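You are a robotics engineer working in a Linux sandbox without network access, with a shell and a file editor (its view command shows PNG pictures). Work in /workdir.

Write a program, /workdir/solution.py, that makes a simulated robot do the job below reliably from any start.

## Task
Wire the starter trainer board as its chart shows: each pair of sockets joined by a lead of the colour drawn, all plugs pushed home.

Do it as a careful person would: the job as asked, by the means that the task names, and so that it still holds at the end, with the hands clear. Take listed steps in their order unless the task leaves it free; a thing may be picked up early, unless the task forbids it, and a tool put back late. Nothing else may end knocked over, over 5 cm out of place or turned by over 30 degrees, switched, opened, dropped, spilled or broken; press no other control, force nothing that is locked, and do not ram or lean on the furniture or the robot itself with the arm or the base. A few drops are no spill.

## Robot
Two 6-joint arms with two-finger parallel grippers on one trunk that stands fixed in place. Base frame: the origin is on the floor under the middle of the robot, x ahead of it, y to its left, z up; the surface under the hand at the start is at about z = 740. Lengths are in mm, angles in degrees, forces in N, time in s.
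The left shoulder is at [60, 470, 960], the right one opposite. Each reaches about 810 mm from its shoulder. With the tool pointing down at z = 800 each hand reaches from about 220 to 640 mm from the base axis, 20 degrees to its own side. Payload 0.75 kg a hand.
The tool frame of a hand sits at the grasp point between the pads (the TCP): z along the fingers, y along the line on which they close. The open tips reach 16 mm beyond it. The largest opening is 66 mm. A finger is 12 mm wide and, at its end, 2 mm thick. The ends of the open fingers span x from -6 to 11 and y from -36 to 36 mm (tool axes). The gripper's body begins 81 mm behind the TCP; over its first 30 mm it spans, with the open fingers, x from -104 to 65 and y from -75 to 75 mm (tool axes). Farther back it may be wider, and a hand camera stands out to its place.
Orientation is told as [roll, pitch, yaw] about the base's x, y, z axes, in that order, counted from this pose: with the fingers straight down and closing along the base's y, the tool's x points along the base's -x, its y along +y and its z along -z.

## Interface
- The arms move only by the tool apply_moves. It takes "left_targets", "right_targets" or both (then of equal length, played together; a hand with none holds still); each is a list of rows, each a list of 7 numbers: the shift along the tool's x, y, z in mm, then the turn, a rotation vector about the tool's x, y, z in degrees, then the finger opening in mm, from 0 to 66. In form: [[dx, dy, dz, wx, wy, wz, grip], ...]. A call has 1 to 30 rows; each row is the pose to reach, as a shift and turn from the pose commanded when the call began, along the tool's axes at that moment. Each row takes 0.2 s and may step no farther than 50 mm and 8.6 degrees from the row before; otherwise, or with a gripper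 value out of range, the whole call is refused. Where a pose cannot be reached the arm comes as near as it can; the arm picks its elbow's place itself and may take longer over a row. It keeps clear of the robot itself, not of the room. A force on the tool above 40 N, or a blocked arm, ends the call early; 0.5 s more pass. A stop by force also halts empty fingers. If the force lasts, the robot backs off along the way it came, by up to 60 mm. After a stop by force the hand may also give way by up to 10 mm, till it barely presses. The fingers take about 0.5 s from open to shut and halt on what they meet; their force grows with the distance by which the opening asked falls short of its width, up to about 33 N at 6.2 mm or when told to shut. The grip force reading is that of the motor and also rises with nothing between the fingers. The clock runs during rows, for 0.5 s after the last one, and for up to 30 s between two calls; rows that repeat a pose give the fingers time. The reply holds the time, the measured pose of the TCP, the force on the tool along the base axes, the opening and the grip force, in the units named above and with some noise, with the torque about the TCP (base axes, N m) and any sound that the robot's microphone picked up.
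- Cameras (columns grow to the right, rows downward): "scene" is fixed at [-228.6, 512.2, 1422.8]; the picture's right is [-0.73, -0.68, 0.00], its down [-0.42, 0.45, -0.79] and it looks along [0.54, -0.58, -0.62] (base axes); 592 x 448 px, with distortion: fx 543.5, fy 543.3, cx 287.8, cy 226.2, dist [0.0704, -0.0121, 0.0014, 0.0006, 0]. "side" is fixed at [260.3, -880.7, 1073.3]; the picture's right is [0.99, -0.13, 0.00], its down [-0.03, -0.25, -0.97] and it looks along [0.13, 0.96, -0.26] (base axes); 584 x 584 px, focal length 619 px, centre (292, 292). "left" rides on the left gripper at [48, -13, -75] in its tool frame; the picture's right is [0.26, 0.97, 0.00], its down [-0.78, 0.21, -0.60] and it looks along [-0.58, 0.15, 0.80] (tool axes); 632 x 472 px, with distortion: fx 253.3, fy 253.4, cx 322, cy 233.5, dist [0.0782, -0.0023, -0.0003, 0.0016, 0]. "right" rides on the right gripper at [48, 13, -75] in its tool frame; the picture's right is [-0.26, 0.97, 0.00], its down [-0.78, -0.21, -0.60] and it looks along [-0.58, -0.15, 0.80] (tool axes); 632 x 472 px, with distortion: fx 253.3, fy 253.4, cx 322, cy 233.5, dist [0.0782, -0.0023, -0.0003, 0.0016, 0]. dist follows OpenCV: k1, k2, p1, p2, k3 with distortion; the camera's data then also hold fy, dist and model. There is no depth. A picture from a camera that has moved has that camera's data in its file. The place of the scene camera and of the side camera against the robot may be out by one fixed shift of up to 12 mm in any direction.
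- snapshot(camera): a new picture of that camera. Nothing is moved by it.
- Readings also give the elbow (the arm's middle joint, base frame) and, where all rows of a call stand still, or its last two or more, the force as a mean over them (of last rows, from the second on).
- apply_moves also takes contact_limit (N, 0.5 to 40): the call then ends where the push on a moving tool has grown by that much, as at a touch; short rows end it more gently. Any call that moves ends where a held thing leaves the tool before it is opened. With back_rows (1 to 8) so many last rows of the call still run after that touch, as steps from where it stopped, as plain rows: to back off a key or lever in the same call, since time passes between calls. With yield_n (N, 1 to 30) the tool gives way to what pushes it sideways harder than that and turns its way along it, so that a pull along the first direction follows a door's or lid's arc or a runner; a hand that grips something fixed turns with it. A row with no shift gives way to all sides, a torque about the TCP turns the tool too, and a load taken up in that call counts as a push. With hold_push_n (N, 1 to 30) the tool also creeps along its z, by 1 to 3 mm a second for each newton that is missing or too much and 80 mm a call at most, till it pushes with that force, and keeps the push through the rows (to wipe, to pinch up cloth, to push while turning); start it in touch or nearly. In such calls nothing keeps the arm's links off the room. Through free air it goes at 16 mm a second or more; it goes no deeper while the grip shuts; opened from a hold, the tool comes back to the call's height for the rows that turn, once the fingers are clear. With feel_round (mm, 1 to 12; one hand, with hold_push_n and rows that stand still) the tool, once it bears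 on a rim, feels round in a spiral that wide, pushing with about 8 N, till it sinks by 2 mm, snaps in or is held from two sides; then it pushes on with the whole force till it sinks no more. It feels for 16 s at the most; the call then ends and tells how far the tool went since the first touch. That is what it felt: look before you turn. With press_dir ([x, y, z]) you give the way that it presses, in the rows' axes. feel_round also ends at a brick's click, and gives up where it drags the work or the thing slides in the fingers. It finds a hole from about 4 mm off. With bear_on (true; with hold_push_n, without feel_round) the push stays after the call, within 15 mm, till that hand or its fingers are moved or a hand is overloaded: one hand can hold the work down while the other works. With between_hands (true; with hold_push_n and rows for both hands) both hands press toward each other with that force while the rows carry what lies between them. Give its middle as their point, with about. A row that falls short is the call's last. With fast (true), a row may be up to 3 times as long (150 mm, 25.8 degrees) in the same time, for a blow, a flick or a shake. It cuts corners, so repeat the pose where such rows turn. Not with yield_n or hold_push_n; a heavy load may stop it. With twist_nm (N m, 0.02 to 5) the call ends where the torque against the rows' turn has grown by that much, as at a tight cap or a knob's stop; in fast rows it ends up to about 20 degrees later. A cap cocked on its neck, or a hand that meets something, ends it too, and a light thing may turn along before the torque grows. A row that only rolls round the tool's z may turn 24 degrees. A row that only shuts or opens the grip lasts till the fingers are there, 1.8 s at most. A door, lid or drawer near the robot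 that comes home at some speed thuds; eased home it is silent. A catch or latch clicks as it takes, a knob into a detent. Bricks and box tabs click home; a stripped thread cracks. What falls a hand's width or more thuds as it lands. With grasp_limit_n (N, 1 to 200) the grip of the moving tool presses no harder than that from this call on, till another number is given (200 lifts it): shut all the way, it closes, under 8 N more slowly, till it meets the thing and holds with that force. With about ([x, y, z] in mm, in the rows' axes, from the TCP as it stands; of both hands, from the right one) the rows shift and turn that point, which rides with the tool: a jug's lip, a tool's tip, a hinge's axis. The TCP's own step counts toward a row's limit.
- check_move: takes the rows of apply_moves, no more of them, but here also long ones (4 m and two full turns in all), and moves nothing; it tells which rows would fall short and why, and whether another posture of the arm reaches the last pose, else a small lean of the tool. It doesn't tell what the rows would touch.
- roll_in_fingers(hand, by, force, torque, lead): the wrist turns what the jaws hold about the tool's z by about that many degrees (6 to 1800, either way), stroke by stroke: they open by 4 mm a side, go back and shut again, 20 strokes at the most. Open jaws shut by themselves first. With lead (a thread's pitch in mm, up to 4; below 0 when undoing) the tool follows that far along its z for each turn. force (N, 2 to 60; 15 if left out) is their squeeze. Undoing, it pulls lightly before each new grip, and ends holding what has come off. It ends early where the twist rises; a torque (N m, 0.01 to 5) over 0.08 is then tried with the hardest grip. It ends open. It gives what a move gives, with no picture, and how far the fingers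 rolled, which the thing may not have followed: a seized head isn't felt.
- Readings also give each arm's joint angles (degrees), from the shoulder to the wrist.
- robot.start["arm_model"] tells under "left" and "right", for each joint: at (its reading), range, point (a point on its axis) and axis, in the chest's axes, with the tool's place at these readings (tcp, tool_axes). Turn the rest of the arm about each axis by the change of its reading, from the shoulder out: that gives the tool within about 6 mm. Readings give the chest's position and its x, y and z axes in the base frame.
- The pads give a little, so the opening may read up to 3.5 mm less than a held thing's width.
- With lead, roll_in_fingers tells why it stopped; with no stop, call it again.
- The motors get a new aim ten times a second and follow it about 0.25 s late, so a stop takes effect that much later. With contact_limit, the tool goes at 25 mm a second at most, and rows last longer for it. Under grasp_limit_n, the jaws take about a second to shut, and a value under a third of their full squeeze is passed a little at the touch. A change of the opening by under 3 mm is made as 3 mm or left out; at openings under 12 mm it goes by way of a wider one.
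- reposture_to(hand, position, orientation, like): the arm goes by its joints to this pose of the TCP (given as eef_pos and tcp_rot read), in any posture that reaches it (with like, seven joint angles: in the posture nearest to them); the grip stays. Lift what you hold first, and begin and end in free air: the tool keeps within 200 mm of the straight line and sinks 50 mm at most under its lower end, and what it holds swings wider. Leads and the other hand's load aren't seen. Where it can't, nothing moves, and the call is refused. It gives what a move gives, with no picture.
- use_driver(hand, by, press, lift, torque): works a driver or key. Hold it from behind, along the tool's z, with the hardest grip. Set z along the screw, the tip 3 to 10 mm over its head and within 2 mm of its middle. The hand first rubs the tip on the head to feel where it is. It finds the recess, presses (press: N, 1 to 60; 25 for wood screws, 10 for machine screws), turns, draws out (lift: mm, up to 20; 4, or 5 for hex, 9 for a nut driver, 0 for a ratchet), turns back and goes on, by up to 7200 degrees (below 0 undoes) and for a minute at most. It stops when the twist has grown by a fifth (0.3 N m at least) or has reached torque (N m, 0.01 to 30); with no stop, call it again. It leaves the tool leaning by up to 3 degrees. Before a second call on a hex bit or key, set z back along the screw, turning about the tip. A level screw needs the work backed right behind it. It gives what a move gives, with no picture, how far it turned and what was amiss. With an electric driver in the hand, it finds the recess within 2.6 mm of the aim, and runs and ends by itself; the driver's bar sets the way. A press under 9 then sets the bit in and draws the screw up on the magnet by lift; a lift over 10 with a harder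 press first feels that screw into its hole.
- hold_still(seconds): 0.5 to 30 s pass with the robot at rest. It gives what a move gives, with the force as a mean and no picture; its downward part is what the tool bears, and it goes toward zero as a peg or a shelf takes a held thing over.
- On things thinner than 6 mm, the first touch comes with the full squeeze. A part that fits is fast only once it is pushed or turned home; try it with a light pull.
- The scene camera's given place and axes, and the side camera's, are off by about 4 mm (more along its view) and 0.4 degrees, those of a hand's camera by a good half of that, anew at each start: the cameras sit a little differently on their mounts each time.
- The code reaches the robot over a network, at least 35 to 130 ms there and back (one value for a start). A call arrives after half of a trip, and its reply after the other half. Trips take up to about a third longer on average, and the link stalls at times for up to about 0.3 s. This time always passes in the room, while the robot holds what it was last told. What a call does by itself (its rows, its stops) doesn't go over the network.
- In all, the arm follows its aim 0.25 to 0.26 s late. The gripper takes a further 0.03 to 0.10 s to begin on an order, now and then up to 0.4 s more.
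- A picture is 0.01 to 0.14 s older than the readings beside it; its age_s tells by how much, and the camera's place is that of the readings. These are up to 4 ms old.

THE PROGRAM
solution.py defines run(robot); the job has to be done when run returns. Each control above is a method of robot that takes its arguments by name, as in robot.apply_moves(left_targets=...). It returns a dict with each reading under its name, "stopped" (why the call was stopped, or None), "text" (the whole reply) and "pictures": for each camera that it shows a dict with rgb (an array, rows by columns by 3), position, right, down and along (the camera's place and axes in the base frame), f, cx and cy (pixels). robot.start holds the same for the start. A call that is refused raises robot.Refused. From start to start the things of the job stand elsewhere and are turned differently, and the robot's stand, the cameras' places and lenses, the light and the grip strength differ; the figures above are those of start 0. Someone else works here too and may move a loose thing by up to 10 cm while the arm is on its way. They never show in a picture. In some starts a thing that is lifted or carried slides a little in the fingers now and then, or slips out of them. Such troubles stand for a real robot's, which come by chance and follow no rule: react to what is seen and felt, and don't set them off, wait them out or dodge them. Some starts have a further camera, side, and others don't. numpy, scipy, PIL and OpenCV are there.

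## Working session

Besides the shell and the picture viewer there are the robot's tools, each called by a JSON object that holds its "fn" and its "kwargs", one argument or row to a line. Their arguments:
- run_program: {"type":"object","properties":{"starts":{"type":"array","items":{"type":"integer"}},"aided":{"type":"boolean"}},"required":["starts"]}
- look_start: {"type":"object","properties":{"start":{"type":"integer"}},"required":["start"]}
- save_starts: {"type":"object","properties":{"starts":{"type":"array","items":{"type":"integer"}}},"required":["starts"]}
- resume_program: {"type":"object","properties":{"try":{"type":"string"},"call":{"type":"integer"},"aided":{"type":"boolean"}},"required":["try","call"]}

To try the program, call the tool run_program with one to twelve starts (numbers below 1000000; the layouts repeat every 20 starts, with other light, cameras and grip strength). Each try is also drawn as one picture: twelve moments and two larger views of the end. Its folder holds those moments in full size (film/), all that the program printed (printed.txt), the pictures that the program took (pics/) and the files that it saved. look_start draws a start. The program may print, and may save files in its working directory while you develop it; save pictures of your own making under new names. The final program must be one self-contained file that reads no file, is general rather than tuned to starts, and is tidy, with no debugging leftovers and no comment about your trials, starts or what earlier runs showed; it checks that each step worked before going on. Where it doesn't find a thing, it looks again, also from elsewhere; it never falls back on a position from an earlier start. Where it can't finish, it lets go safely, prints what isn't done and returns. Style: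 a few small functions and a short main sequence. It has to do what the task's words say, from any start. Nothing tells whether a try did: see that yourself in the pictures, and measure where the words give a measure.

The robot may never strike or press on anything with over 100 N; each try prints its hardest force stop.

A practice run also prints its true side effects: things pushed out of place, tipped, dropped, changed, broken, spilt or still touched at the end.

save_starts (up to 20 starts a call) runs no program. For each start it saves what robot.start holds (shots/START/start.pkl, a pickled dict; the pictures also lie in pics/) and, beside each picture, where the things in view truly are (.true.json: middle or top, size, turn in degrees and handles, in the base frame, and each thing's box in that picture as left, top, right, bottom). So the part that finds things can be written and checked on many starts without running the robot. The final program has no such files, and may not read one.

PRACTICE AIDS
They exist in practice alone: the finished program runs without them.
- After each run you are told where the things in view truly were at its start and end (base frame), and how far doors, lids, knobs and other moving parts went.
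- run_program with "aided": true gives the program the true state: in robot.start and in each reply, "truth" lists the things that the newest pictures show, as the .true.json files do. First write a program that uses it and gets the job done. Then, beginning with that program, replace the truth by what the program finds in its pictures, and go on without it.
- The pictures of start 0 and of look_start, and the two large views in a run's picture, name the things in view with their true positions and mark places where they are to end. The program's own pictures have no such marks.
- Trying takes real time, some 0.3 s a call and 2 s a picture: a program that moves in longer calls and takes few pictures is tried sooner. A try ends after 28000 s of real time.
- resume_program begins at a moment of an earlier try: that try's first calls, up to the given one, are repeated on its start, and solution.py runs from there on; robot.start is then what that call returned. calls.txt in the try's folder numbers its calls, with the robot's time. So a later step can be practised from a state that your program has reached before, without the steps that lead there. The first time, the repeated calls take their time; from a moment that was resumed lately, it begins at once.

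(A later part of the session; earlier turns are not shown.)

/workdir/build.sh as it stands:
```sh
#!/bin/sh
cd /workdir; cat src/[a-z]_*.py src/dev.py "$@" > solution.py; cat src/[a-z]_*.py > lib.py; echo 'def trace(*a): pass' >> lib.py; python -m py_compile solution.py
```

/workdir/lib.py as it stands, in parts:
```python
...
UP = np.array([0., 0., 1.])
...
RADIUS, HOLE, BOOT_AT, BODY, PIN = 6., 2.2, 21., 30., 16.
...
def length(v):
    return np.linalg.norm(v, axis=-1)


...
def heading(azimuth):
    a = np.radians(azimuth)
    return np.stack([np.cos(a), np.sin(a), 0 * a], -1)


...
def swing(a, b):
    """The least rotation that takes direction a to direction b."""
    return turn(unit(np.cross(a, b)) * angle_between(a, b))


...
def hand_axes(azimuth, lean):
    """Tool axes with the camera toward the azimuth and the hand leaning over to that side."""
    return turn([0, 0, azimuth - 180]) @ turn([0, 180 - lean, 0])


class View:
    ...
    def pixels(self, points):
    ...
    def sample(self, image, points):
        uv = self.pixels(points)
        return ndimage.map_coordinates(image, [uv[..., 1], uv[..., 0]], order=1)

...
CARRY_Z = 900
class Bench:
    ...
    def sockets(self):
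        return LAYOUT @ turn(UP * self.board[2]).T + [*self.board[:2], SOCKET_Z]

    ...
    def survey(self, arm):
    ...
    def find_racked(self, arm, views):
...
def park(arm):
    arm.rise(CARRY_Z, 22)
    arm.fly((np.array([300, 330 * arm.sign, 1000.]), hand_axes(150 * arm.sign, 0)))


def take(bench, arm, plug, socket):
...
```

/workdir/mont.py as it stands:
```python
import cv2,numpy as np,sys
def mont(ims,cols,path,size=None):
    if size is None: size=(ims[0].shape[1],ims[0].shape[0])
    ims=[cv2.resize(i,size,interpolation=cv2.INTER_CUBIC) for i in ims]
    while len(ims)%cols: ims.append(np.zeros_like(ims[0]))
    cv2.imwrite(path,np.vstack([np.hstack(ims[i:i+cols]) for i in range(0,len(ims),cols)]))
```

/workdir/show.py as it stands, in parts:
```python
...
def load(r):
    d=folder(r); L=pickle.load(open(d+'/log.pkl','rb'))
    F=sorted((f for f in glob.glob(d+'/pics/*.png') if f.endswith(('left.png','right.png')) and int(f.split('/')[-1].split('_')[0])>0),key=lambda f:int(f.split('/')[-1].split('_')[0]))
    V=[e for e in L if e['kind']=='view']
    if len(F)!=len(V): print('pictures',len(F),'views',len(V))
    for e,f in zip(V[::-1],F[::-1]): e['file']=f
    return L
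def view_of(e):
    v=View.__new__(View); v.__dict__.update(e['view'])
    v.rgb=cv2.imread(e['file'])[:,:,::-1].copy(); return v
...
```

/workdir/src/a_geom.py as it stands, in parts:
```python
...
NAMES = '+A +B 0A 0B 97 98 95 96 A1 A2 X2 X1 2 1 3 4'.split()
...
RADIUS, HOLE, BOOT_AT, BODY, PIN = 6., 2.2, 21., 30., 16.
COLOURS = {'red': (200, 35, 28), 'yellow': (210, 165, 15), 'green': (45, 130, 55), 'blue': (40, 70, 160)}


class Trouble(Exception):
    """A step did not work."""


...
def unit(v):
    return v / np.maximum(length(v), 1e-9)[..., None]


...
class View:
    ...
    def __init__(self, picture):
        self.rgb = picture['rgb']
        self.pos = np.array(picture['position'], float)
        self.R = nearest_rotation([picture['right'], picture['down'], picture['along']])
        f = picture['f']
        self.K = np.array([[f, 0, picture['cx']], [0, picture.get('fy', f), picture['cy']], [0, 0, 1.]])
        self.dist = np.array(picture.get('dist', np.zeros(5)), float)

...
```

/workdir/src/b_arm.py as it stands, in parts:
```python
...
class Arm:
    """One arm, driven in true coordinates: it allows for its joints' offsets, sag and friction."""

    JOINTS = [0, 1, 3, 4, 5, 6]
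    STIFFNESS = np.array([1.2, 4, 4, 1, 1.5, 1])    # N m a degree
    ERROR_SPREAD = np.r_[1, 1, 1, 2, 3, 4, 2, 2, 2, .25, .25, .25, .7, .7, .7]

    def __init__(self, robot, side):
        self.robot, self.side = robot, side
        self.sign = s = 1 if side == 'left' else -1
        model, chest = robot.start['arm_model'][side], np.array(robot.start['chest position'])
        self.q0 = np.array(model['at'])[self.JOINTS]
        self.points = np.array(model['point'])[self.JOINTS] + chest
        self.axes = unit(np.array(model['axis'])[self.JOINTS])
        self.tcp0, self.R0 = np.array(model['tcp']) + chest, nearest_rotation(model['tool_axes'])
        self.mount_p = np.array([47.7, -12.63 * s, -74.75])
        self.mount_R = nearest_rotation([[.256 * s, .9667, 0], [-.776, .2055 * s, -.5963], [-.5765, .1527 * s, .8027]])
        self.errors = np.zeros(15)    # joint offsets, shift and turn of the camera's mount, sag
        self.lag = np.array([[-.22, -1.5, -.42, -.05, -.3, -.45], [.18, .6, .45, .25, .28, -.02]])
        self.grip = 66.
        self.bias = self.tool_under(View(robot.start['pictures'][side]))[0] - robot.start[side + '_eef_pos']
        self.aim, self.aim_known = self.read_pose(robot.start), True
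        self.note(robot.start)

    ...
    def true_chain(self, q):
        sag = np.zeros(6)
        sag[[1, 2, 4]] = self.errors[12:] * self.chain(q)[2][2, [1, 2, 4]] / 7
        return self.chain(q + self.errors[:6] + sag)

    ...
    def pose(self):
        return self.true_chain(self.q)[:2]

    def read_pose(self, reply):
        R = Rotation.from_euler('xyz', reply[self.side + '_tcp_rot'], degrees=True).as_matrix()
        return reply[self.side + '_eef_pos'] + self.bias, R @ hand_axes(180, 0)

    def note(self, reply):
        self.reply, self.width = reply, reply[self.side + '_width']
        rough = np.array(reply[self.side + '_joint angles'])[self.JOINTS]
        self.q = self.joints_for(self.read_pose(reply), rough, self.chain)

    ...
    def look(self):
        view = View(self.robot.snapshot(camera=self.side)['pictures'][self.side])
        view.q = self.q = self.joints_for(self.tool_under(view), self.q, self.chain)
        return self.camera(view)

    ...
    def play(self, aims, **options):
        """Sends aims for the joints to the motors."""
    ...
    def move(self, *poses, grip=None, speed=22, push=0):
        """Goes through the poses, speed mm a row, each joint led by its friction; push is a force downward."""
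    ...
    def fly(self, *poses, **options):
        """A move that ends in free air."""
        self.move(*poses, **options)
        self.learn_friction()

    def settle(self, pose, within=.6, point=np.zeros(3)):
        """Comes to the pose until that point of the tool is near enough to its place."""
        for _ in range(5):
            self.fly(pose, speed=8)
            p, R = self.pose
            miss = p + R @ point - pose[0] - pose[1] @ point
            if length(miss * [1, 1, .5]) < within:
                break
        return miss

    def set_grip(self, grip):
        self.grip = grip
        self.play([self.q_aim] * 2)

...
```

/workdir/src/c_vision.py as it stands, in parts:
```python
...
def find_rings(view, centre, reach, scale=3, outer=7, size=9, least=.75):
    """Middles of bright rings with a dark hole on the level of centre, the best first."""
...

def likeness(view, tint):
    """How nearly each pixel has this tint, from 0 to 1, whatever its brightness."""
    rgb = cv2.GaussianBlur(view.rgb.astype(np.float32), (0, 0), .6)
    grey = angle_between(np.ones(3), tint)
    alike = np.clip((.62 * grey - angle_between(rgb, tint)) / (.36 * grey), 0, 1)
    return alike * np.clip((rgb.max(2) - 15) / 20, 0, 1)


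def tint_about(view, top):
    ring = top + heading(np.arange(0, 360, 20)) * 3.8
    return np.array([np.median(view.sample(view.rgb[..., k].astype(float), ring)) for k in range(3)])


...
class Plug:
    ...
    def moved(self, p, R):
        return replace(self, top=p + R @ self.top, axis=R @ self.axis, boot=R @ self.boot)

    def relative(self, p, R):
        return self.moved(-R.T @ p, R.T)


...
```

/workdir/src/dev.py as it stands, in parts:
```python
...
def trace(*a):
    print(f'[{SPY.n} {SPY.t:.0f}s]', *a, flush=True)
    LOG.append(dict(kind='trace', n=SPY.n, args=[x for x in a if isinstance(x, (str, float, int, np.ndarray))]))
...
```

```bash
cd /workdir; python - <<'E'
s=open('src/c_vision.py').read()
a=s.index('def likeness'); b=s.index('def tint_about')
s=s[:a]+'''def likeness(view, colour):
    """How far each pixel shows this colour of lead, from 0 to 1, in light or shade."""
    if colour not in view.maps:
        rgb = cv2.GaussianBlur(view.rgb.astype(np.float32), (0, 0), .7) / view.white
        tint = np.array(COLOURS[colour], float)
        hue, grey = unit(tint - tint.mean()), rgb.mean(2)
        strength = rgb @ hue - 2.5 * np.abs(rgb @ np.cross(hue, unit(np.ones(3)))) * HUE_GAIN
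        strength = np.maximum(strength - PALEST[colour] * grey, 0).astype(np.float32)
        nearby = cv2.GaussianBlur(cv2.dilate(strength, np.ones((5, 5))), (0, 0), 1)
        view.maps[colour] = np.minimum(strength / np.maximum(nearby, 6 + .08 * grey), 1)
    return view.maps[colour]


HUE_GAIN = .8
PALEST = {'red': .3, 'yellow': .62, 'green': .15, 'blue': .2}


'''+s[b:]
open('src/c_vision.py','w').write(s)
s=open('src/a_geom.py').read()
s=s.replace("        self.rgb = picture['rgb']\n","        self.rgb, self.maps, self.white = picture['rgb'], {}, np.ones(3)\n")
open('src/a_geom.py','w').write(s)
s=open('show.py').read()
s=s.replace("v.__dict__.update(e['view'])","v.__dict__.update(e['view']); v.maps={}; v.white=np.ones(3)")
open('show.py','w').write(s)
E
./build.sh; python - <<'E'
from show import *
L=load(8)
print([e['args'] for e in L if e['kind']=='trace' and e['args'][0]=='racked'])
import pickle
# white point and lead tints in the hand cameras of all saved starts
for st in range(20):
    S=pickle.load(open(f'shots/{st}/start.pkl','rb')); out=[]
    for side in ('left','right'):
        rgb=cv2.GaussianBlur(S['pictures'][side]['rgb'],(0,0),1).reshape(-1,3).astype(float)
        sat=1-rgb.min(1)/(rgb.max(1)+1)
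        m=(sat<.25)&(rgb.max(1)>np.percentile(rgb.max(1),80))&(rgb.max(1)<250)
        w=np.median(rgb[m],0); out+=[w/w.mean(), round(w.mean()), round(rgb.mean())]
    print(st,*out)
E
grep racked runs/008*/printed.txt | sed 's/.*{/{/'
```

```text
[['racked'], ['racked']]
0 [1.01 1.03 0.96] 159 89 [1.01 1.01 0.98] 202 103
1 [1.02 1.02 0.95] 174 93 [1.06 1.02 0.92] 160 85
2 [1.04 1.02 0.94] 140 75 [1.07 1.01 0.92] 135 68
3 [1.08 1.01 0.91] 150 77 [1.08 1.01 0.91] 169 89
4 [1.06 1.02 0.92] 152 78 [1.1  1.01 0.89] 184 95
5 [1.03 1.04 0.93] 143 81 [1.11 1.02 0.87] 139 74
6 [0.97 1.04 0.99] 141 79 [1.07 1.01 0.92] 152 80
7 [1.01 1.03 0.96] 172 95 [1.09 1.01 0.9 ] 185 96
8 [1.   1.02 0.98] 164 88 [1.13 0.98 0.88] 177 94
9 [1.01 1.01 0.98] 124 66 [1.05 1.   0.95] 176 93
10 [1.1  1.02 0.88] 156 85 [1.12 1.02 0.87] 169 90
11 [1.09 1.02 0.89] 168 85 [1.08 1.03 0.88] 139 79
12 [1.01 1.03 0.96] 173 83 [1.08 1.02 0.9 ] 185 93
13 [0.97 1.03 1.  ] 154 79 [1.05 1.01 0.93] 157 83
14 [1.09 1.01 0.9 ] 175 94 [1.09 1.01 0.91] 193 108
15 [1.07 1.02 0.92] 220 126 [1.12 1.01 0.87] 201 108
16 [1.03 1.02 0.95] 162 89 [1.04 1.01 0.95] 203 111
17 [1.   1.05 0.95] 163 85 [1.09 1.03 0.88] 187 105
18 [0.99 1.04 0.98] 165 90 [1.05 1.03 0.92] 171 95
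19 [1.08 1.   0.92] 177 89 [1.08 1.   0.92] 146 75
{('right', 'yellow'): array([199.96, 151.16,  24.11]), ('right', 'blue'): array([ 46.82,  65.04, 111.5 ])}
{('right', 'yellow'): array([199.96, 151.16,  24.11]), ('right', 'blue'): array([ 46.82,  65.04, 111.5 ]), ('left', 'blue'): array([ 59.92,  81.94, 143.58]), ('left', 'red'): array([169.47,  39.85,  32.04]), ('left', 'green'): array([42.67, 85.89, 46.12])}
```

```bash
cd /workdir; cat >> src/c_vision.py <<'E'

def outline(tops, axes, eye):
    """Points round the bodies and top holes of plugs as seen from the eye, their outward ways and weights."""
    tops, axes = tops[:, None], axes[:, None]
    sight = unit(tops - axes * BODY / 2 - eye)
    side = unit(np.cross(axes, sight))
    across, upward = np.cross(side, axes), np.cross(sight, side)
    facing = -np.sum(axes * sight, -1, keepdims=True)
    across = across * np.sign(facing)
    arc, circle = heading(np.linspace(15, 165, 9))[..., None], heading(np.arange(0, 360, 45))[..., None]
    rim = (RADIUS - .3) * (arc[:, 0] * side + arc[:, 1] * across)
    out = unit(arc[:, 0] * side * np.abs(facing) + arc[:, 1] * upward)
    flank = tops - axes * np.linspace(2, BODY - 2, 8)[:, None]
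    hole = circle[:, 0] * side + circle[:, 1] * across
    inward = -unit(circle[:, 0] * side * np.abs(facing) + circle[:, 1] * upward)
    points = [tops - axes * .3 + rim, tops - axes * (BODY - .3) - rim, flank + RADIUS * side, flank - RADIUS * side, tops + HOLE * hole]
    ways = [out, -out, side + 0 * flank, -side + 0 * flank, inward]
    weights = np.ones((len(tops), 42))
    weights[:, 34:] = np.clip(3 * facing[:, 0] - .5, 0, 1)
    return np.concatenate(points, 1), np.concatenate(ways, 1), weights / 42


def fitness(views, colour, tops, axes, width):
    """How well the outlines of plugs lie on the edges of that colour, up to 1."""
    score = 0
    for view in views:
        points, ways, weights = outline(tops, axes, view.pos)
        step = ways * (width * length(points - view.pos) / view.K[0, 0])[..., None]
        alike = likeness(view, colour)
        edge = view.sample(alike, points - step) - view.sample(alike, points + step)
        score = score + (edge * weights).sum(1) / len(views)
    return score


def fit_plug(views, plug, shift, tilt, cost=lambda tops, axes: 0, rounds=14):
    """The pose near that of the plug which fits the views best, and its fitness; cost weighs against unlikely poses."""
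    random = np.random.default_rng(0)
    mean = np.r_[plug.top - plug.axis * BODY / 2, plug.axis * BODY / 2]
    spread = np.diag([shift] * 3 + [np.radians(tilt) * BODY / 2] * 3)
    for width in np.geomspace(3, 1.3, rounds):
        tries = mean + random.standard_normal((400, 6)) @ spread
        tries[0] = mean
        axes = unit(tries[:, 3:])
        tries[:, 3:] = axes * BODY / 2
        tops = tries[:, :3] + tries[:, 3:]
        best = tries[np.argsort(cost(tops, axes) - fitness(views, plug.colour, tops, axes, width))[:30]]
        spread = np.linalg.cholesky((best - mean).T @ (best - mean) / 30 + .2 * spread.T @ spread * .5 + 1e-4 * np.eye(6)).T
        mean = best[:15].mean(0)
    axis = unit(mean[3:])
    top = mean[:3] + axis * BODY / 2
    fitted = replace(plug, top=top, axis=axis, boot=swing(plug.axis, axis) @ plug.boot)
    return fitted, fitness(views, plug.colour, top[None], axis[None], 2)[0]


def white_of(view):
    rgb = view.rgb.reshape(-1, 3).astype(float)
    pale = rgb[(rgb.min(1) > .7 * rgb.max(1)) & (rgb.max(1) > 70) & (rgb.max(1) < 250)]
    return pale.mean(0) / pale.mean()

E
./build.sh
cat >> show.py <<'E'
def whites(L):
    return {s: white_of(view_of(next(e for e in L if e['kind']=='view' and e['side']==s))) for s in {e['side'] for e in L if e['kind']=='view'}}
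def draw(v,plugs,centre,half=(50,70),k=3,colour=None,text=''):
    x,y=v.pixels(centre).astype(int); x0,y0=x-half[0],y-half[1]
    src=v.rgb[:,:,::-1] if colour is None else cv2.cvtColor((likeness(v,colour)*255).astype(np.uint8),cv2.COLOR_GRAY2BGR)
    im=cv2.warpAffine(np.ascontiguousarray(src),np.array([[k,0,-k*x0],[0,k,-k*y0]],float),(int(2*half[0]*k),int(2*half[1]*k)),flags=cv2.INTER_CUBIC)
    if colour is None: im=np.clip(im*1.4,0,255).astype(np.uint8)
    for p,c in zip(plugs,[(255,0,255),(0,255,0),(255,255,0)]*9):
        pts=outline(p.top[None],p.axis[None],v.pos)[0][0]
        side=unit(np.cross(p.axis,p.top-v.pos))
        pts=np.vstack([pts,p.tip]+[p.tip+p.axis*h+side*d for h in (3,7,11) for d in (-2,2)]+[p.top-p.axis*BOOT_AT+p.boot*r for r in (10,14,18)])
        for u in (v.pixels(pts)-[x0,y0])*k: cv2.circle(im,tuple(int(a) for a in u),1,c,-1)
    cv2.putText(im,text,(3,13),0,.45,(0,255,255),1)
    return im
E
cat > t_fit.py <<'E'
from show import *
import time
L=load(8); W=whites(L); print(W)
col=None; ims=[]; ims2=[]
for e in L:
    if e['kind']=='trace' and e['args'][0]=='====': col=e['args'][3]; k=0
    if e['kind']=='view' and col:
        k+=1
        if k in (3,4,5) :
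            v=view_of(e); v.white=W[e['side']]; p,R=e['pose']
            if e['width']<8: continue
            ax=R@hand_axes(180,15).T@UP
            pl=Plug(col,p.copy(),ax,R[:,1])
            def cost(t,a): return (np.log1p((length(t-p)/1.5)**2)+((t-p)@R[:,1]/.7)**2+(a@R[:,1]/.03)**2)/120
            t0=time.time(); f,sc=fit_plug([v],pl,2,7,cost); t=time.time()-t0
            h=f.relative(p,R)
            print(e['n'],col,k,'top',h.top,'tip',h.tip,'pitch %.1f'%np.degrees(np.arctan2(h.axis[0],-h.axis[2])),'%.2f %.2f'%(sc,t))
            if k==5: ims.append(draw(v,[f],p-ax*18,(40,60),text=str(e['n']))); ims2.append(draw(v,[f],p-ax*18,(40,60),colour=col))
mont(ims[:7]+ims2[:7]+ims[7:14]+ims2[7:14],7,'v/a.png')
E
python t_fit.py
```

```text
{'left': array([1.08, 1.  , 0.92]), 'right': array([1.1, 1. , 0.9])}
46 yellow 3 top [ 1.52 -0.14  1.88] tip [ 9.11  0.04 47.25] pitch -9.5 0.40 0.08
50 yellow 4 top [-5.12 -0.48  9.86] tip [ 9.   -0.68 53.63] pitch -17.9 0.48 0.09
56 yellow 5 top [-2.9  -0.14  6.76] tip [ 8.7  -0.22 51.27] pitch -14.6 0.48 0.08
76 yellow 3 top [ 1.68 -0.04  1.64] tip [ 6.51 -0.5  47.38] pitch -6.0 0.35 0.08
80 yellow 4 top [-5.97 -0.86 11.27] tip [ 4.7   0.13 56.01] pitch -13.4 0.55 0.09
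86 yellow 5 top [-5.09 -0.72 10.25] tip [ 4.69  0.02 55.19] pitch -12.3 0.56 0.09
107 yellow 3 top [ 1.   -0.36  2.78] tip [11.85  0.75 47.47] pitch -13.6 0.41 0.09
111 yellow 4 top [ 1.71  0.31 -0.5 ] tip [-4.78 -0.86 45.02] pitch 8.1 0.41 0.09
117 yellow 5 top [-1.79 -0.08  7.05] tip [11.62  0.03 51.05] pitch -17.0 0.46 0.09
136 yellow 3 top [-3.16 -0.74  5.81] tip [15.87  0.53 47.66] pitch -24.5 0.61 0.08
140 yellow 4 top [ 1.52 -0.01  2.43] tip [12.9  0.2 47. ] pitch -14.3 0.44 0.08
146 yellow 5 top [1.46 0.17 2.37] tip [12.57 -0.54 47.  ] pitch -14.0 0.45 0.08
164 yellow 3 top [-0.69 -0.04  4.39] tip [ 8.58 -0.65 49.44] pitch -11.6 0.43 0.08
168 yellow 4 top [-3.34 -0.05  5.96] tip [ 8.85 -0.45 50.32] pitch -15.4 0.41 0.09
174 yellow 5 top [-0.46 -0.1   1.56] tip [ 9.23 -0.1  46.53] pitch -12.2 0.41 0.08
193 yellow 3 top [ 0.16 -0.23  2.01] tip [13.37  1.09 46.05] pitch -16.7 0.43 0.07
197 yellow 4 top [-4.28 -0.73  7.43] tip [14.08  0.62 49.59] pitch -23.5 0.40 0.08
203 yellow 5 top [-3.2  -0.59  5.76] tip [13.32  0.27 48.68] pitch -21.0 0.41 0.08
226 green 3 top [0.68 0.88 1.82] tip [-13.08   4.27  45.59] pitch 17.5 0.32 0.08
230 green 4 top [-2.26  1.1   3.55] tip [11.82  0.17 47.33] pitch -17.8 0.57 0.07
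235 green 5 top [-0.74  0.9   1.34] tip [12.12 -0.5  45.49] pitch -16.2 0.49 0.09
255 green 3 top [-0.11  1.17  1.99] tip [16.23 -0.67 44.95] pitch -20.8 0.44 0.08
259 green 4 top [1.19 0.64 0.24] tip [16.74  0.35 43.53] pitch -19.8 0.46 0.09
265 green 5 top [1.63 0.64 0.24] tip [16.29  0.35 43.84] pitch -18.6 0.48 0.09
282 blue 3 top [ 1.16 -0.3  -0.39] tip [10.1  -3.34 44.63] pitch -11.2 0.28 0.08
286 blue 4 top [-3.7   1.48  8.17] tip [11.68  0.16 51.51] pitch -19.5 0.67 0.09
292 blue 5 top [-3.72  1.45  8.3 ] tip [11.8   0.25 51.58] pitch -19.7 0.67 0.10
312 blue 3 top [0.03 1.19 2.55] tip [17.53  1.59 45.09] pitch -22.4 0.49 0.08
316 blue 4 top [-1.43  1.33  4.56] tip [17.8  -0.2  46.33] pitch -24.7 0.68 0.08
322 blue 5 top [-0.51  1.14  3.23] tip [17.71 -0.15 45.44] pitch -23.3 0.62 0.08
355 red 3 top [-2.69  0.7   3.78] tip [11.71 -0.1  47.47] pitch -18.2 0.55 0.08
359 red 4 top [-3.11  1.06  5.24] tip [11.42  0.16 48.88] pitch -18.4 0.63 0.08
365 red 5 top [-4.    1.13  6.5 ] tip [11.16  1.31 49.93] pitch -19.2 0.64 0.08
393 red 3 top [1.24 0.28 0.2 ] tip [14.63  1.3  44.2 ] pitch -16.9 0.35 0.11
397 red 4 top [-1.34  1.08  5.3 ] tip [14.35 -0.68 48.51] pitch -20.0 0.61 0.11
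411 red 3 top [-1.29  1.09  6.54] tip [16.04 -0.3  49.13] pitch -22.1 0.64 0.09
415 red 4 top [-0.85  0.96  5.76] tip [16.17 -0.09 48.48] pitch -21.7 0.62 0.08
421 red 5 top [-1.12  1.11  6.55] tip [16.05  0.31 49.22] pitch -21.9 0.63 0.09
444 blue 3 top [-4.26 -0.73  7.71] tip [10.93  1.18 51.09] pitch -19.3 0.58 0.08
448 blue 4 top [-3.24 -0.59  5.99] tip [12.16  0.19 49.32] pitch -19.6 0.69 0.09
454 blue 5 top [-3.04 -0.59  5.54] tip [12.39  0.22 48.87] pitch -19.6 0.68 0.08
471 blue 3 top [-3.01 -0.76  6.83] tip [15.62  1.4  48.84] pitch -23.9 0.66 0.09
475 blue 4 top [-3.07 -0.53  7.  ] tip [16.18 -0.15 48.77] pitch -24.7 0.69 0.09
481 blue 5 top [-2.47 -0.44  5.99] tip [16.72 -0.14 47.8 ] pitch -24.7 0.61 0.08
```

View /workdir/v/a.png

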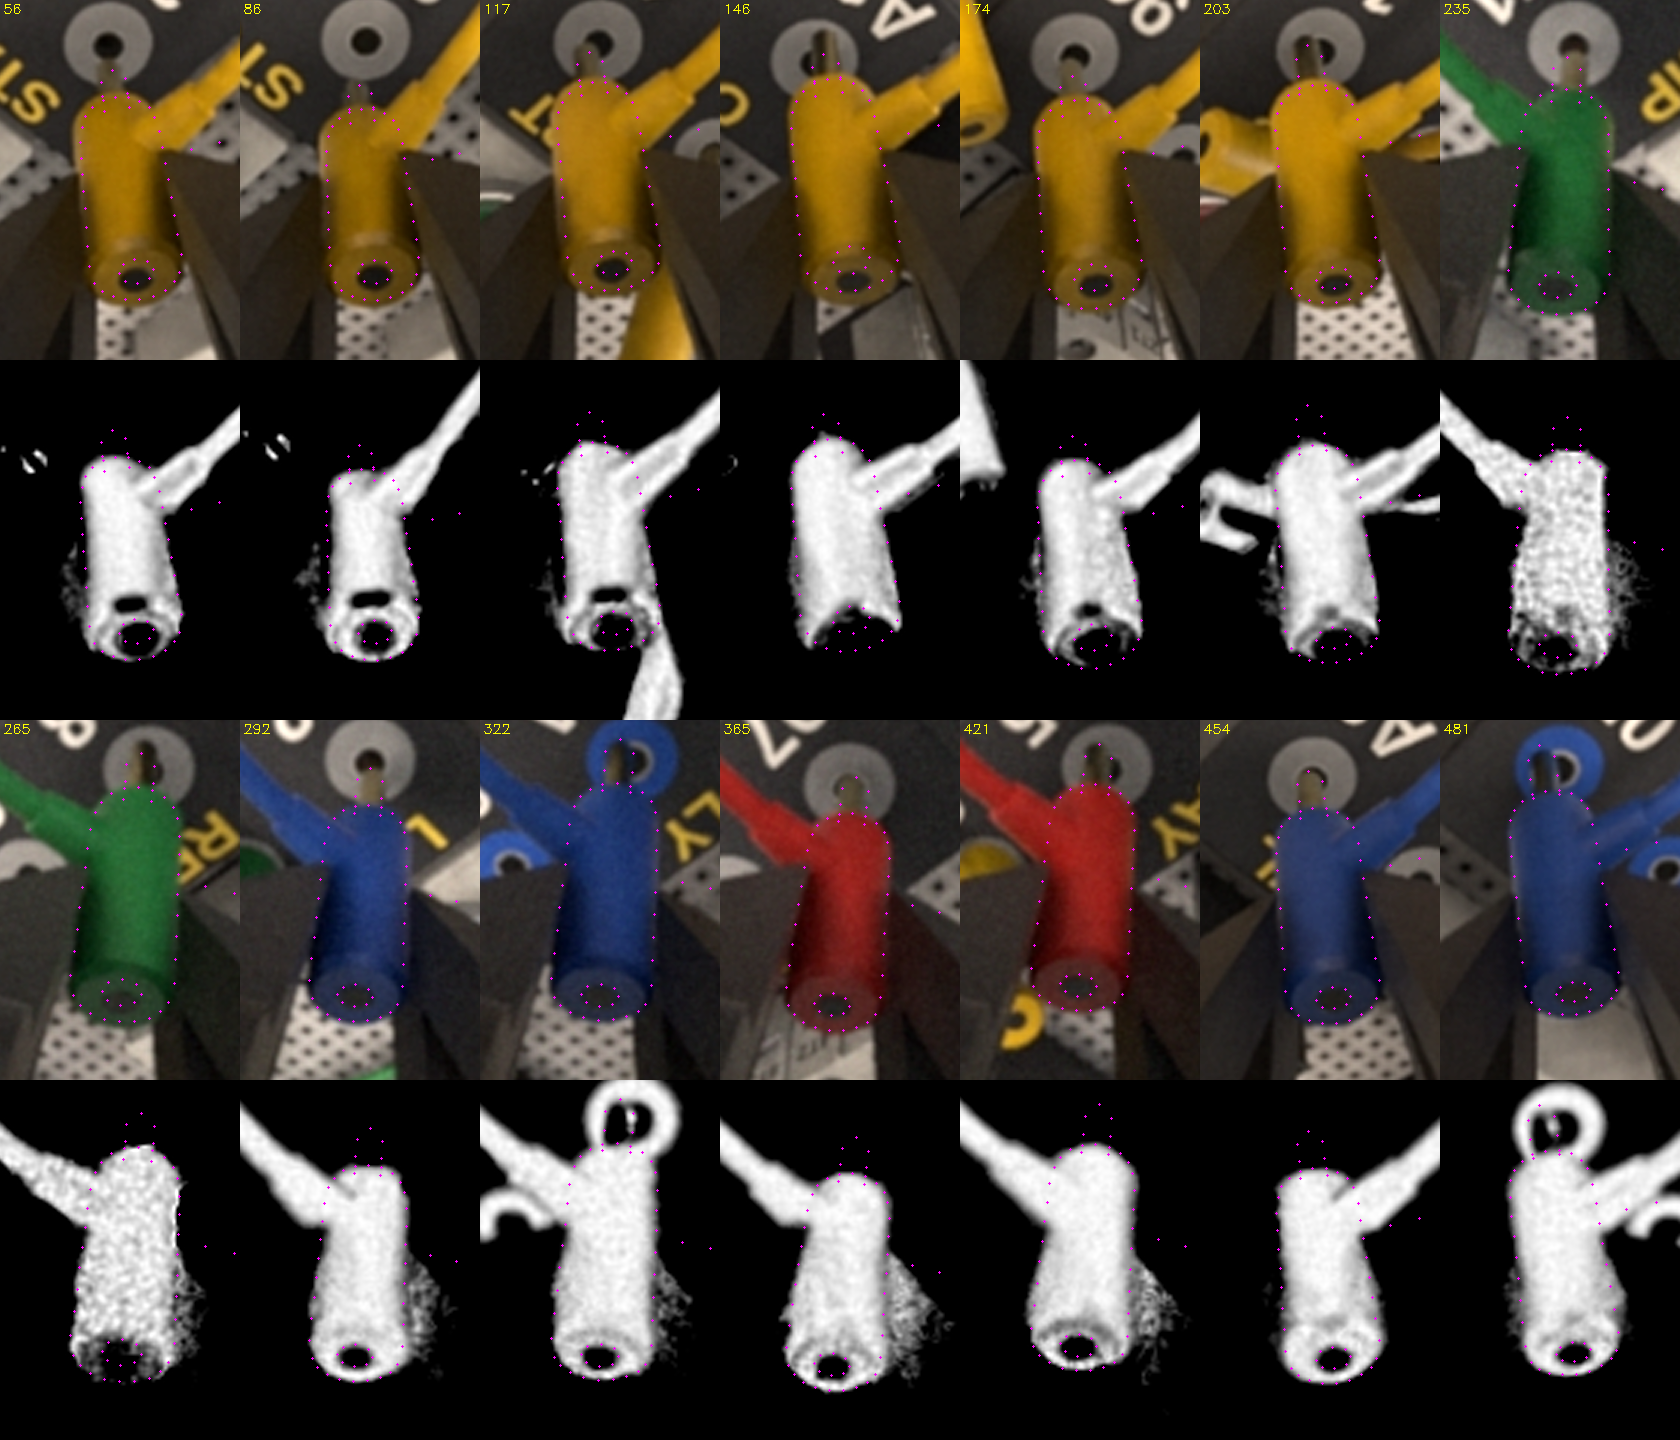

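```bash
cd /workdir; python - <<'E'
s=open('src/c_vision.py').read()
a=s.index('def likeness'); b=s.index('def tint_about')
s=s[:a]+'''def likeness(view, colour):
    """How far each pixel shows this colour of lead, from 0 to 1, in light or shade."""
    if colour not in view.maps:
        rgb = cv2.GaussianBlur(view.rgb.astype(np.float32), (0, 0), .8) / view.white
        tint = np.array(COLOURS[colour], float)
        hue, window = unit(tint - tint.mean()), np.ones((5, 5))
        strength = np.maximum(rgb @ hue - 2 * np.abs(rgb @ np.cross(hue, unit(np.ones(3)))), 0)
        least = 7 + .75 * length(tint - tint.mean()) / tint.mean() * cv2.erode(rgb.mean(2), window)
        full = cv2.GaussianBlur(np.maximum(cv2.dilate(strength, window), least), (0, 0), 1)
        view.maps[colour] = np.minimum(strength / full, 1)
    return view.maps[colour]


'''+s[b:]
open('src/c_vision.py','w').write(s)
s=open('src/a_geom.py').read()
s=s.replace("{'red': (200, 35, 28), 'yellow': (210, 165, 15), 'green': (45, 130, 55), 'blue': (40, 70, 160)}","{'red': (160, 39, 34), 'yellow': (185, 152, 22), 'green': (42, 92, 54), 'blue': (50, 76, 145)}")
open('src/a_geom.py','w').write(s)
E
./build.sh
cat > t_fit.py <<'E'
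from show import *
import time
L=load(8); W=whites(L)
col=None; ims=[]; ims2=[]; big=[]
for e in L:
    if e['kind']=='trace' and e['args'][0]=='====': col=e['args'][3]; k=0
    if e['kind']=='view' and col:
        k+=1
        v=view_of(e); v.white=W[e['side']]; p,R=e['pose']
        if k in (2,3) and len(big)<14 and col in ('yellow','green') and e['n']>120: big.append(draw(v,[],p+R[:,2]*(15 if k==3 else 45),(60,60),2,colour=col))
        if k in (3,4,5) :
            if e['width']<8: continue
            ax=R@hand_axes(180,15).T@UP
            pl=Plug(col,p.copy(),ax,R[:,1]); d=length(p-v.pos)
            def cost0(t,a): return (((t-p)@R[:,1]/1)**2+(a@R[:,1]/.03)**2)/120
            def cost(t,a): return cost0(t,a)+((length(t-v.pos)-d)/.3)**2/120
            f0,_=fit_plug([v],pl,2,7,cost0); f,sc=fit_plug([v],pl,2,7,cost)
            h=f.relative(p,R)
            print(e['n'],col,k,'top',h.top,'tip',h.tip,'pitch %.1f'%np.degrees(np.arctan2(h.axis[0],-h.axis[2])),'%.2f'%sc,'free depth %.1f'%(length(f0.top-v.pos)-d))
            if k==5: ims.append(draw(v,[f],p-ax*18,(40,60),text=str(e['n']))); ims2.append(draw(v,[f],p-ax*18,(40,60),colour=col))
mont(ims2[:14],7,'v/a.png'); mont(big,7,'v/b.png')
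cv2.imwrite('v/a.png',np.vstack([cv2.imread('v/a.png'),cv2.imread('v/b.png')]))
E
python t_fit.py
```

```text
46 yellow 3 top [0.02 0.35 0.07] tip [11.82 -0.23 44.53] pitch -14.9 0.39 free depth 2.0
50 yellow 4 top [0.28 0.34 0.27] tip [12.08 -0.22 44.72] pitch -14.9 0.46 free depth 7.6
56 yellow 5 top [0.35 0.35 0.3 ] tip [12.11 -0.21 44.77] pitch -14.8 0.46 free depth 6.3
76 yellow 3 top [0.36 0.15 0.27] tip [ 7.99 -0.16 45.63] pitch -9.5 0.38 free depth 4.2
80 yellow 4 top [0.62 0.33 0.47] tip [ 8.23  0.11 45.84] pitch -9.5 0.44 free depth 8.1
86 yellow 5 top [0.63 0.17 0.45] tip [ 8.18 -0.   45.83] pitch -9.4 0.44 free depth 8.3
107 yellow 3 top [1.19 0.12 0.76] tip [14.58 -0.09 44.77] pitch -16.9 0.42 free depth 3.4
111 yellow 4 top [1.16 0.43 0.77] tip [14.5   0.49 44.8 ] pitch -16.9 0.32 free depth 9.5
117 yellow 5 top [1.23 0.36 0.83] tip [14.37  0.43 44.92] pitch -16.6 0.37 free depth 9.5
136 yellow 3 top [ 0.19 -0.08  0.15] tip [16.77  0.46 43.06] pitch -21.1 0.47 free depth 4.0
140 yellow 4 top [-0.02  0.01  0.02] tip [17.18  0.32 42.68] pitch -22.0 0.46 free depth 2.1
146 yellow 5 top [-0.01  0.11  0.04] tip [17.1   0.38 42.74] pitch -21.8 0.47 free depth 2.1
164 yellow 3 top [-0.38  0.22 -0.18] tip [12.03 -0.18 44.11] pitch -15.6 0.43 free depth 3.9
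168 yellow 4 top [-0.3   0.18 -0.12] tip [12.43  0.14 44.08] pitch -16.1 0.45 free depth 5.9
174 yellow 5 top [-0.3   0.16 -0.14] tip [12.14  0.16 44.15] pitch -15.7 0.46 free depth 4.6
193 yellow 3 top [-0.27 -0.07 -0.12] tip [16.17  0.67 42.84] pitch -20.9 0.44 free depth 5.2
197 yellow 4 top [-0.17  0.04 -0.04] tip [15.77  1.   43.1 ] pitch -20.3 0.39 free depth 6.2
203 yellow 5 top [-0.09  0.06  0.01] tip [15.77  0.48 43.19] pitch -20.2 0.43 free depth 6.9
226 green 3 top [1.23 1.13 0.57] tip [ 3.23  2.39 46.51] pitch -2.5 0.21 free depth 5.7
230 green 4 top [-0.06  0.39 -0.03] tip [12.04  0.42 44.35] pitch -15.2 0.52 free depth 5.1
235 green 5 top [ 0.05  0.6  -0.04] tip [12.   -0.74 44.36] pitch -15.1 0.50 free depth 3.8
255 green 3 top [0.5  0.77 0.2 ] tip [16.89 -1.57 43.12] pitch -20.9 0.38 free depth 10.0
259 green 4 top [0.71 0.79 0.27] tip [17.11 -0.23 43.24] pitch -20.9 0.52 free depth 0.9
265 green 5 top [0.51 0.65 0.22] tip [18.05 -0.44 42.73] pitch -22.4 0.52 free depth 3.0
282 blue 3 top [ 1.49 -0.01  0.9 ] tip [ 8.6  -1.68 46.31] pitch -8.9 0.27 free depth 14.5
286 blue 4 top [0.84 0.04 0.58] tip [12.07 -0.57 45.18] pitch -14.1 0.44 free depth 8.6
292 blue 5 top [0.96 0.1  0.61] tip [12.41 -0.33 45.16] pitch -14.4 0.47 free depth 6.2
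312 blue 3 top [1.02 0.36 0.59] tip [15.13 -2.02 44.3 ] pitch -17.9 0.42 free depth 3.2
316 blue 4 top [0.97 0.51 0.51] tip [17.76 -0.1  43.33] pitch -21.4 0.49 free depth 2.7
322 blue 5 top [0.99 0.59 0.5 ] tip [17.64 -0.13 43.38] pitch -21.2 0.45 free depth 1.8
355 red 3 top [-0.23 -0.07 -0.09] tip [12.41  0.15 44.14] pitch -15.9 0.43 free depth 2.9
359 red 4 top [0.07 0.2  0.05] tip [12.25  0.41 44.4 ] pitch -15.4 0.46 free depth 4.4
365 red 5 top [-0.03  0.21 -0.01] tip [12.02  0.56 44.38] pitch -15.2 0.46 free depth 4.5
393 red 3 top [ 0.84 -0.73  0.64] tip [12.54 -1.86 45.11] pitch -14.7 0.27 free depth 3.0
397 red 4 top [1.29 0.28 0.75] tip [14.84 -1.22 44.69] pitch -17.1 0.47 free depth 3.1
411 red 3 top [1.93 0.08 1.18] tip [16.48 -0.47 44.82] pitch -18.4 0.46 free depth 4.6
415 red 4 top [1.86 0.22 1.1 ] tip [16.74 -0.46 44.62] pitch -18.9 0.47 free depth 3.7
421 red 5 top [2.09 0.19 1.23] tip [16.56 -0.03 44.9 ] pitch -18.3 0.46 free depth 4.6
444 blue 3 top [0.84 0.14 0.58] tip [10.56  1.41 45.52] pitch -12.2 0.42 free depth 12.3
448 blue 4 top [0.33 0.08 0.24] tip [12.67 -0.02 44.56] pitch -15.6 0.51 free depth 5.0
454 blue 5 top [0.31 0.12 0.25] tip [12.6   0.53 44.58] pitch -15.5 0.51 free depth 6.1
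471 blue 3 top [0.9  0.02 0.61] tip [15.54  1.41 44.2 ] pitch -18.6 0.50 free depth 6.1
475 blue 4 top [0.9  0.24 0.63] tip [16.23 -0.02 44.  ] pitch -19.5 0.51 free depth 6.2
481 blue 5 top [0.92 0.23 0.63] tip [16.42  0.21 43.93] pitch -19.7 0.45 free depth 5.8
```

View /workdir/v/a.png

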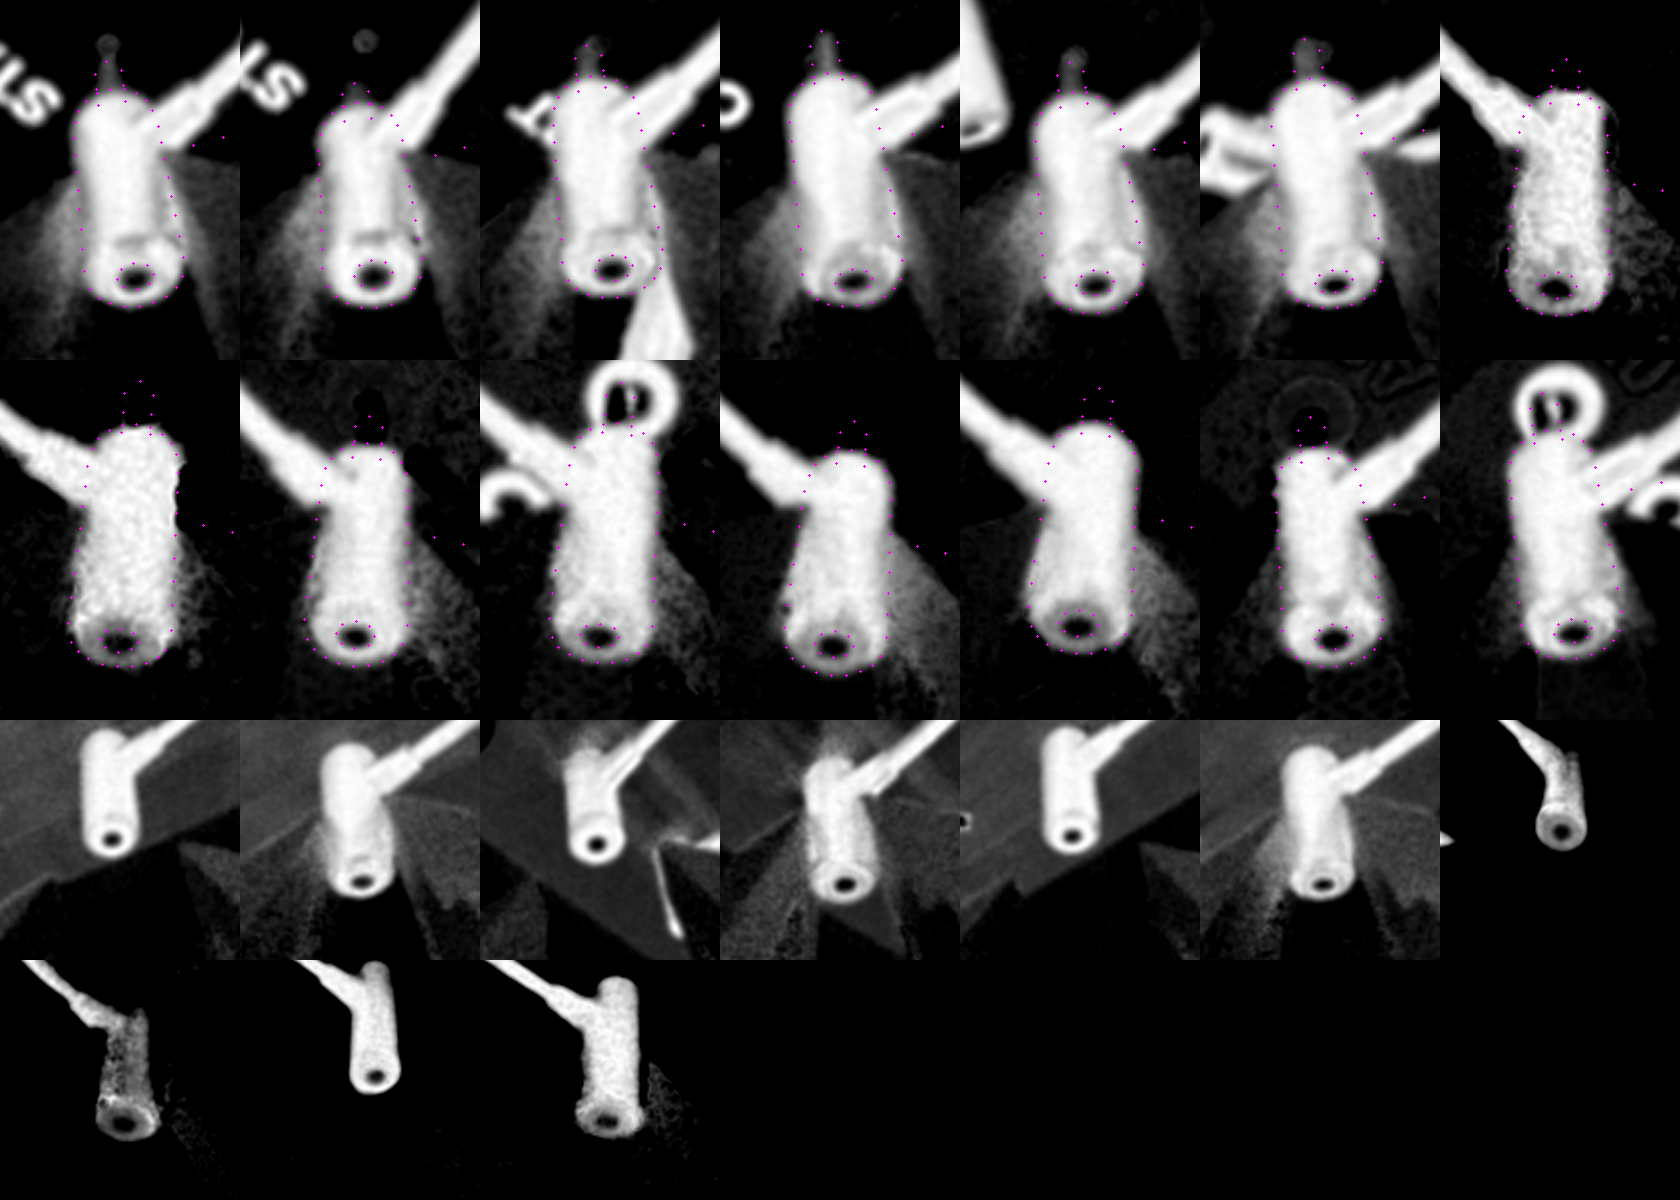

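```bash
cd /workdir; python - <<'E'
s=open('src/c_vision.py').read()
s=s.replace("rgb @ hue - 2 * np.abs(","rgb @ hue - HUE_CARE[colour] * np.abs(")
s=s.replace("flank + RADIUS * side, flank - RADIUS * side","flank + (RADIUS - .4) * side, flank - (RADIUS - .4) * side")
s+='''
def refit_held(arm, view, held):
    """The held plug's pose in the tool's frame. One picture tells little of its distance, so that is kept."""
    p, R = arm.pose
    plug = held.moved(p, R)
    distance = length(plug.top - view.pos)

    def cost(tops, axes):
        return (((tops - p) @ R[:, 1]) ** 2 + (axes @ R[:, 1] / .03) ** 2 + ((length(tops - view.pos) - distance) / .3) ** 2) / 120
    plug, score = fit_plug([view], plug, 2, 7, cost)
    return plug.relative(p, R), score

'''
open('src/c_vision.py','w').write(s)
s=open('src/a_geom.py').read()
s=s.replace("\n\nclass Trouble","HUE_CARE = {'red': 1.5, 'yellow': 2, 'green': .8, 'blue': .8}    # red and yellow are near to wood\n\n\nclass Trouble")
open('src/a_geom.py','w').write(s)
s=open('src/b_arm.py').read()
s=s.replace("        self.grip = 66.\n","        self.grip, self.white = 66., None\n")
s=s.replace("        view.q = self.q =","        self.white = view.white = white_of(view) if self.white is None else self.white\n        view.q = self.q =")
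a=s.index('    def settle'); b=s.index('    def set_grip')
s=s[:a]+'''    def settle(self, pose, within, point=np.zeros(3), push=0):
        """Comes to the pose, then nudges the lighter joints until that point of the tool is over its place."""
        self.fly(pose, speed=8)
        goal, aim, way = pose[0] + pose[1] @ point, self.q_aim, np.zeros(6)
        for k in range(8):
            p, R, J = self.true_chain(self.q)
            miss = goal - p - R @ point
            if length(miss[:2]) < within:
                break
            levers = (J[:3] + np.radians(np.cross(J[3:].T, R @ point)).T)[:2] * self.NUDGED
            step = self.NUDGED * (np.linalg.pinv(levers) @ miss[:2])
            edge = self.q + np.where(step > 0, self.lag[1], self.lag[0]) * .8
            ahead = np.where(step > 0, np.maximum(aim, edge), np.minimum(aim, edge))
            aim = np.where(np.abs(step) > .03, ahead + .8 * step, aim)
            self.play([aim] * 2)
        return k, -miss

    def resync(self):
        """After a stop the commanded pose is not known well; this sets it anew."""
        side = self.side
        aim = self.read_pose(self.reply)
        self.note(self.robot.reposture_to(hand=side, position=self.reply[side + '_eef_pos'], orientation=self.reply[side + '_tcp_rot']))
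        self.aim, self.aim_known = aim, True

'''+s[b:]
s=s.replace("    ERROR_SPREAD =","    NUDGED = np.array([.5, 0, 0, 1, 1, 0])\n    ERROR_SPREAD =")
s=s.replace("[[-.22, -1.5, -.42, -.05, -.3, -.45], [.18, .6, .45, .25, .28, -.02]]","[[-.16, -1.4, -.35, -.35, -.45, -.3], [.16, .65, .5, .35, .35, .3]]")
open('src/b_arm.py','w').write(s)
E
cat > src/x2.py <<'E'

def _run(robot):
    bench = Bench(robot)
    left, arm = bench.arms
    park(left)
    leads = bench.find_racked(arm, bench.survey(arm))
    socket = bench.sockets[NAMES.index('4')]
    held, R = take(bench, arm, leads[1][0], socket)
    R = hand_axes(-60, 15)
    at = socket - R @ held.tip
    arm.fly((at * [1, 1, 0] + UP * CARRY_Z, R), (at + UP * 15, R))
    view = arm.look()
    held2, score = refit_held(arm, view, held)
    trace('held', held.top, held.tip, held2.top, held2.tip, score)
    held = held2
    socket = find_rings(view, socket, 5, least=.6)[0]
    def tip():
        return held.moved(*arm.pose).tip - socket
    random = np.random.default_rng(1)
    for trial in range(26):
        off = heading(random.uniform(0, 360)) * [0, 1, 1.5, 2, 2.5][trial % 5]
        at = socket - R @ held.tip + off
        k, miss = arm.settle((at + UP * 3, R), .6, held.tip)
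        t0 = tip()
        arm.move((at - UP * 2, R), speed=4); t1 = tip()
        arm.move((at - UP * 3, R), push=8); t2 = tip()
        t3 = t2
        if t2[2] > -4:
            arm.move((at - UP * 3, R), push=14); t3 = tip()
        trace('hop', k, 'off', off[:2], 'near', t0, 'touch', t1, 'r %.1f' % length(t1[:2]), 'p8', t2, 'p14', t3)
        arm.move((at - off + UP * 10, R), speed=6)
        if trial % 5 == 4:
            h, score = refit_held(arm, arm.look(), held); trace('refit', h.top, h.tip, score); held = h
    for trial in range(5):
        off = heading(random.uniform(0, 360)) * 3
        at = socket - R @ held.tip + off
        arm.settle((at + UP * 2, R), 1, held.tip)
        t0 = tip()
        try:
            arm.play([arm.q_aim] * 2, hold_push_n=8, feel_round=4, press_dir=(arm.aim[1].T @ -UP).tolist())
        except Trouble as e:
            trace(e)
        trace('feel', t0, tip())
        arm.aim = arm.read_pose(arm.reply)
        arm.move((at - off + UP * 20, R), speed=6)
        trace('up', tip())
        arm.resync()
        arm.fly((at - off + UP * 12, R), speed=6)
        h, score = refit_held(arm, arm.look(), held); trace('resynced', tip(), 'refit', h.top, h.tip, score); held = h
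E
./build.sh src/x2.py
```

```text
(no output)
```

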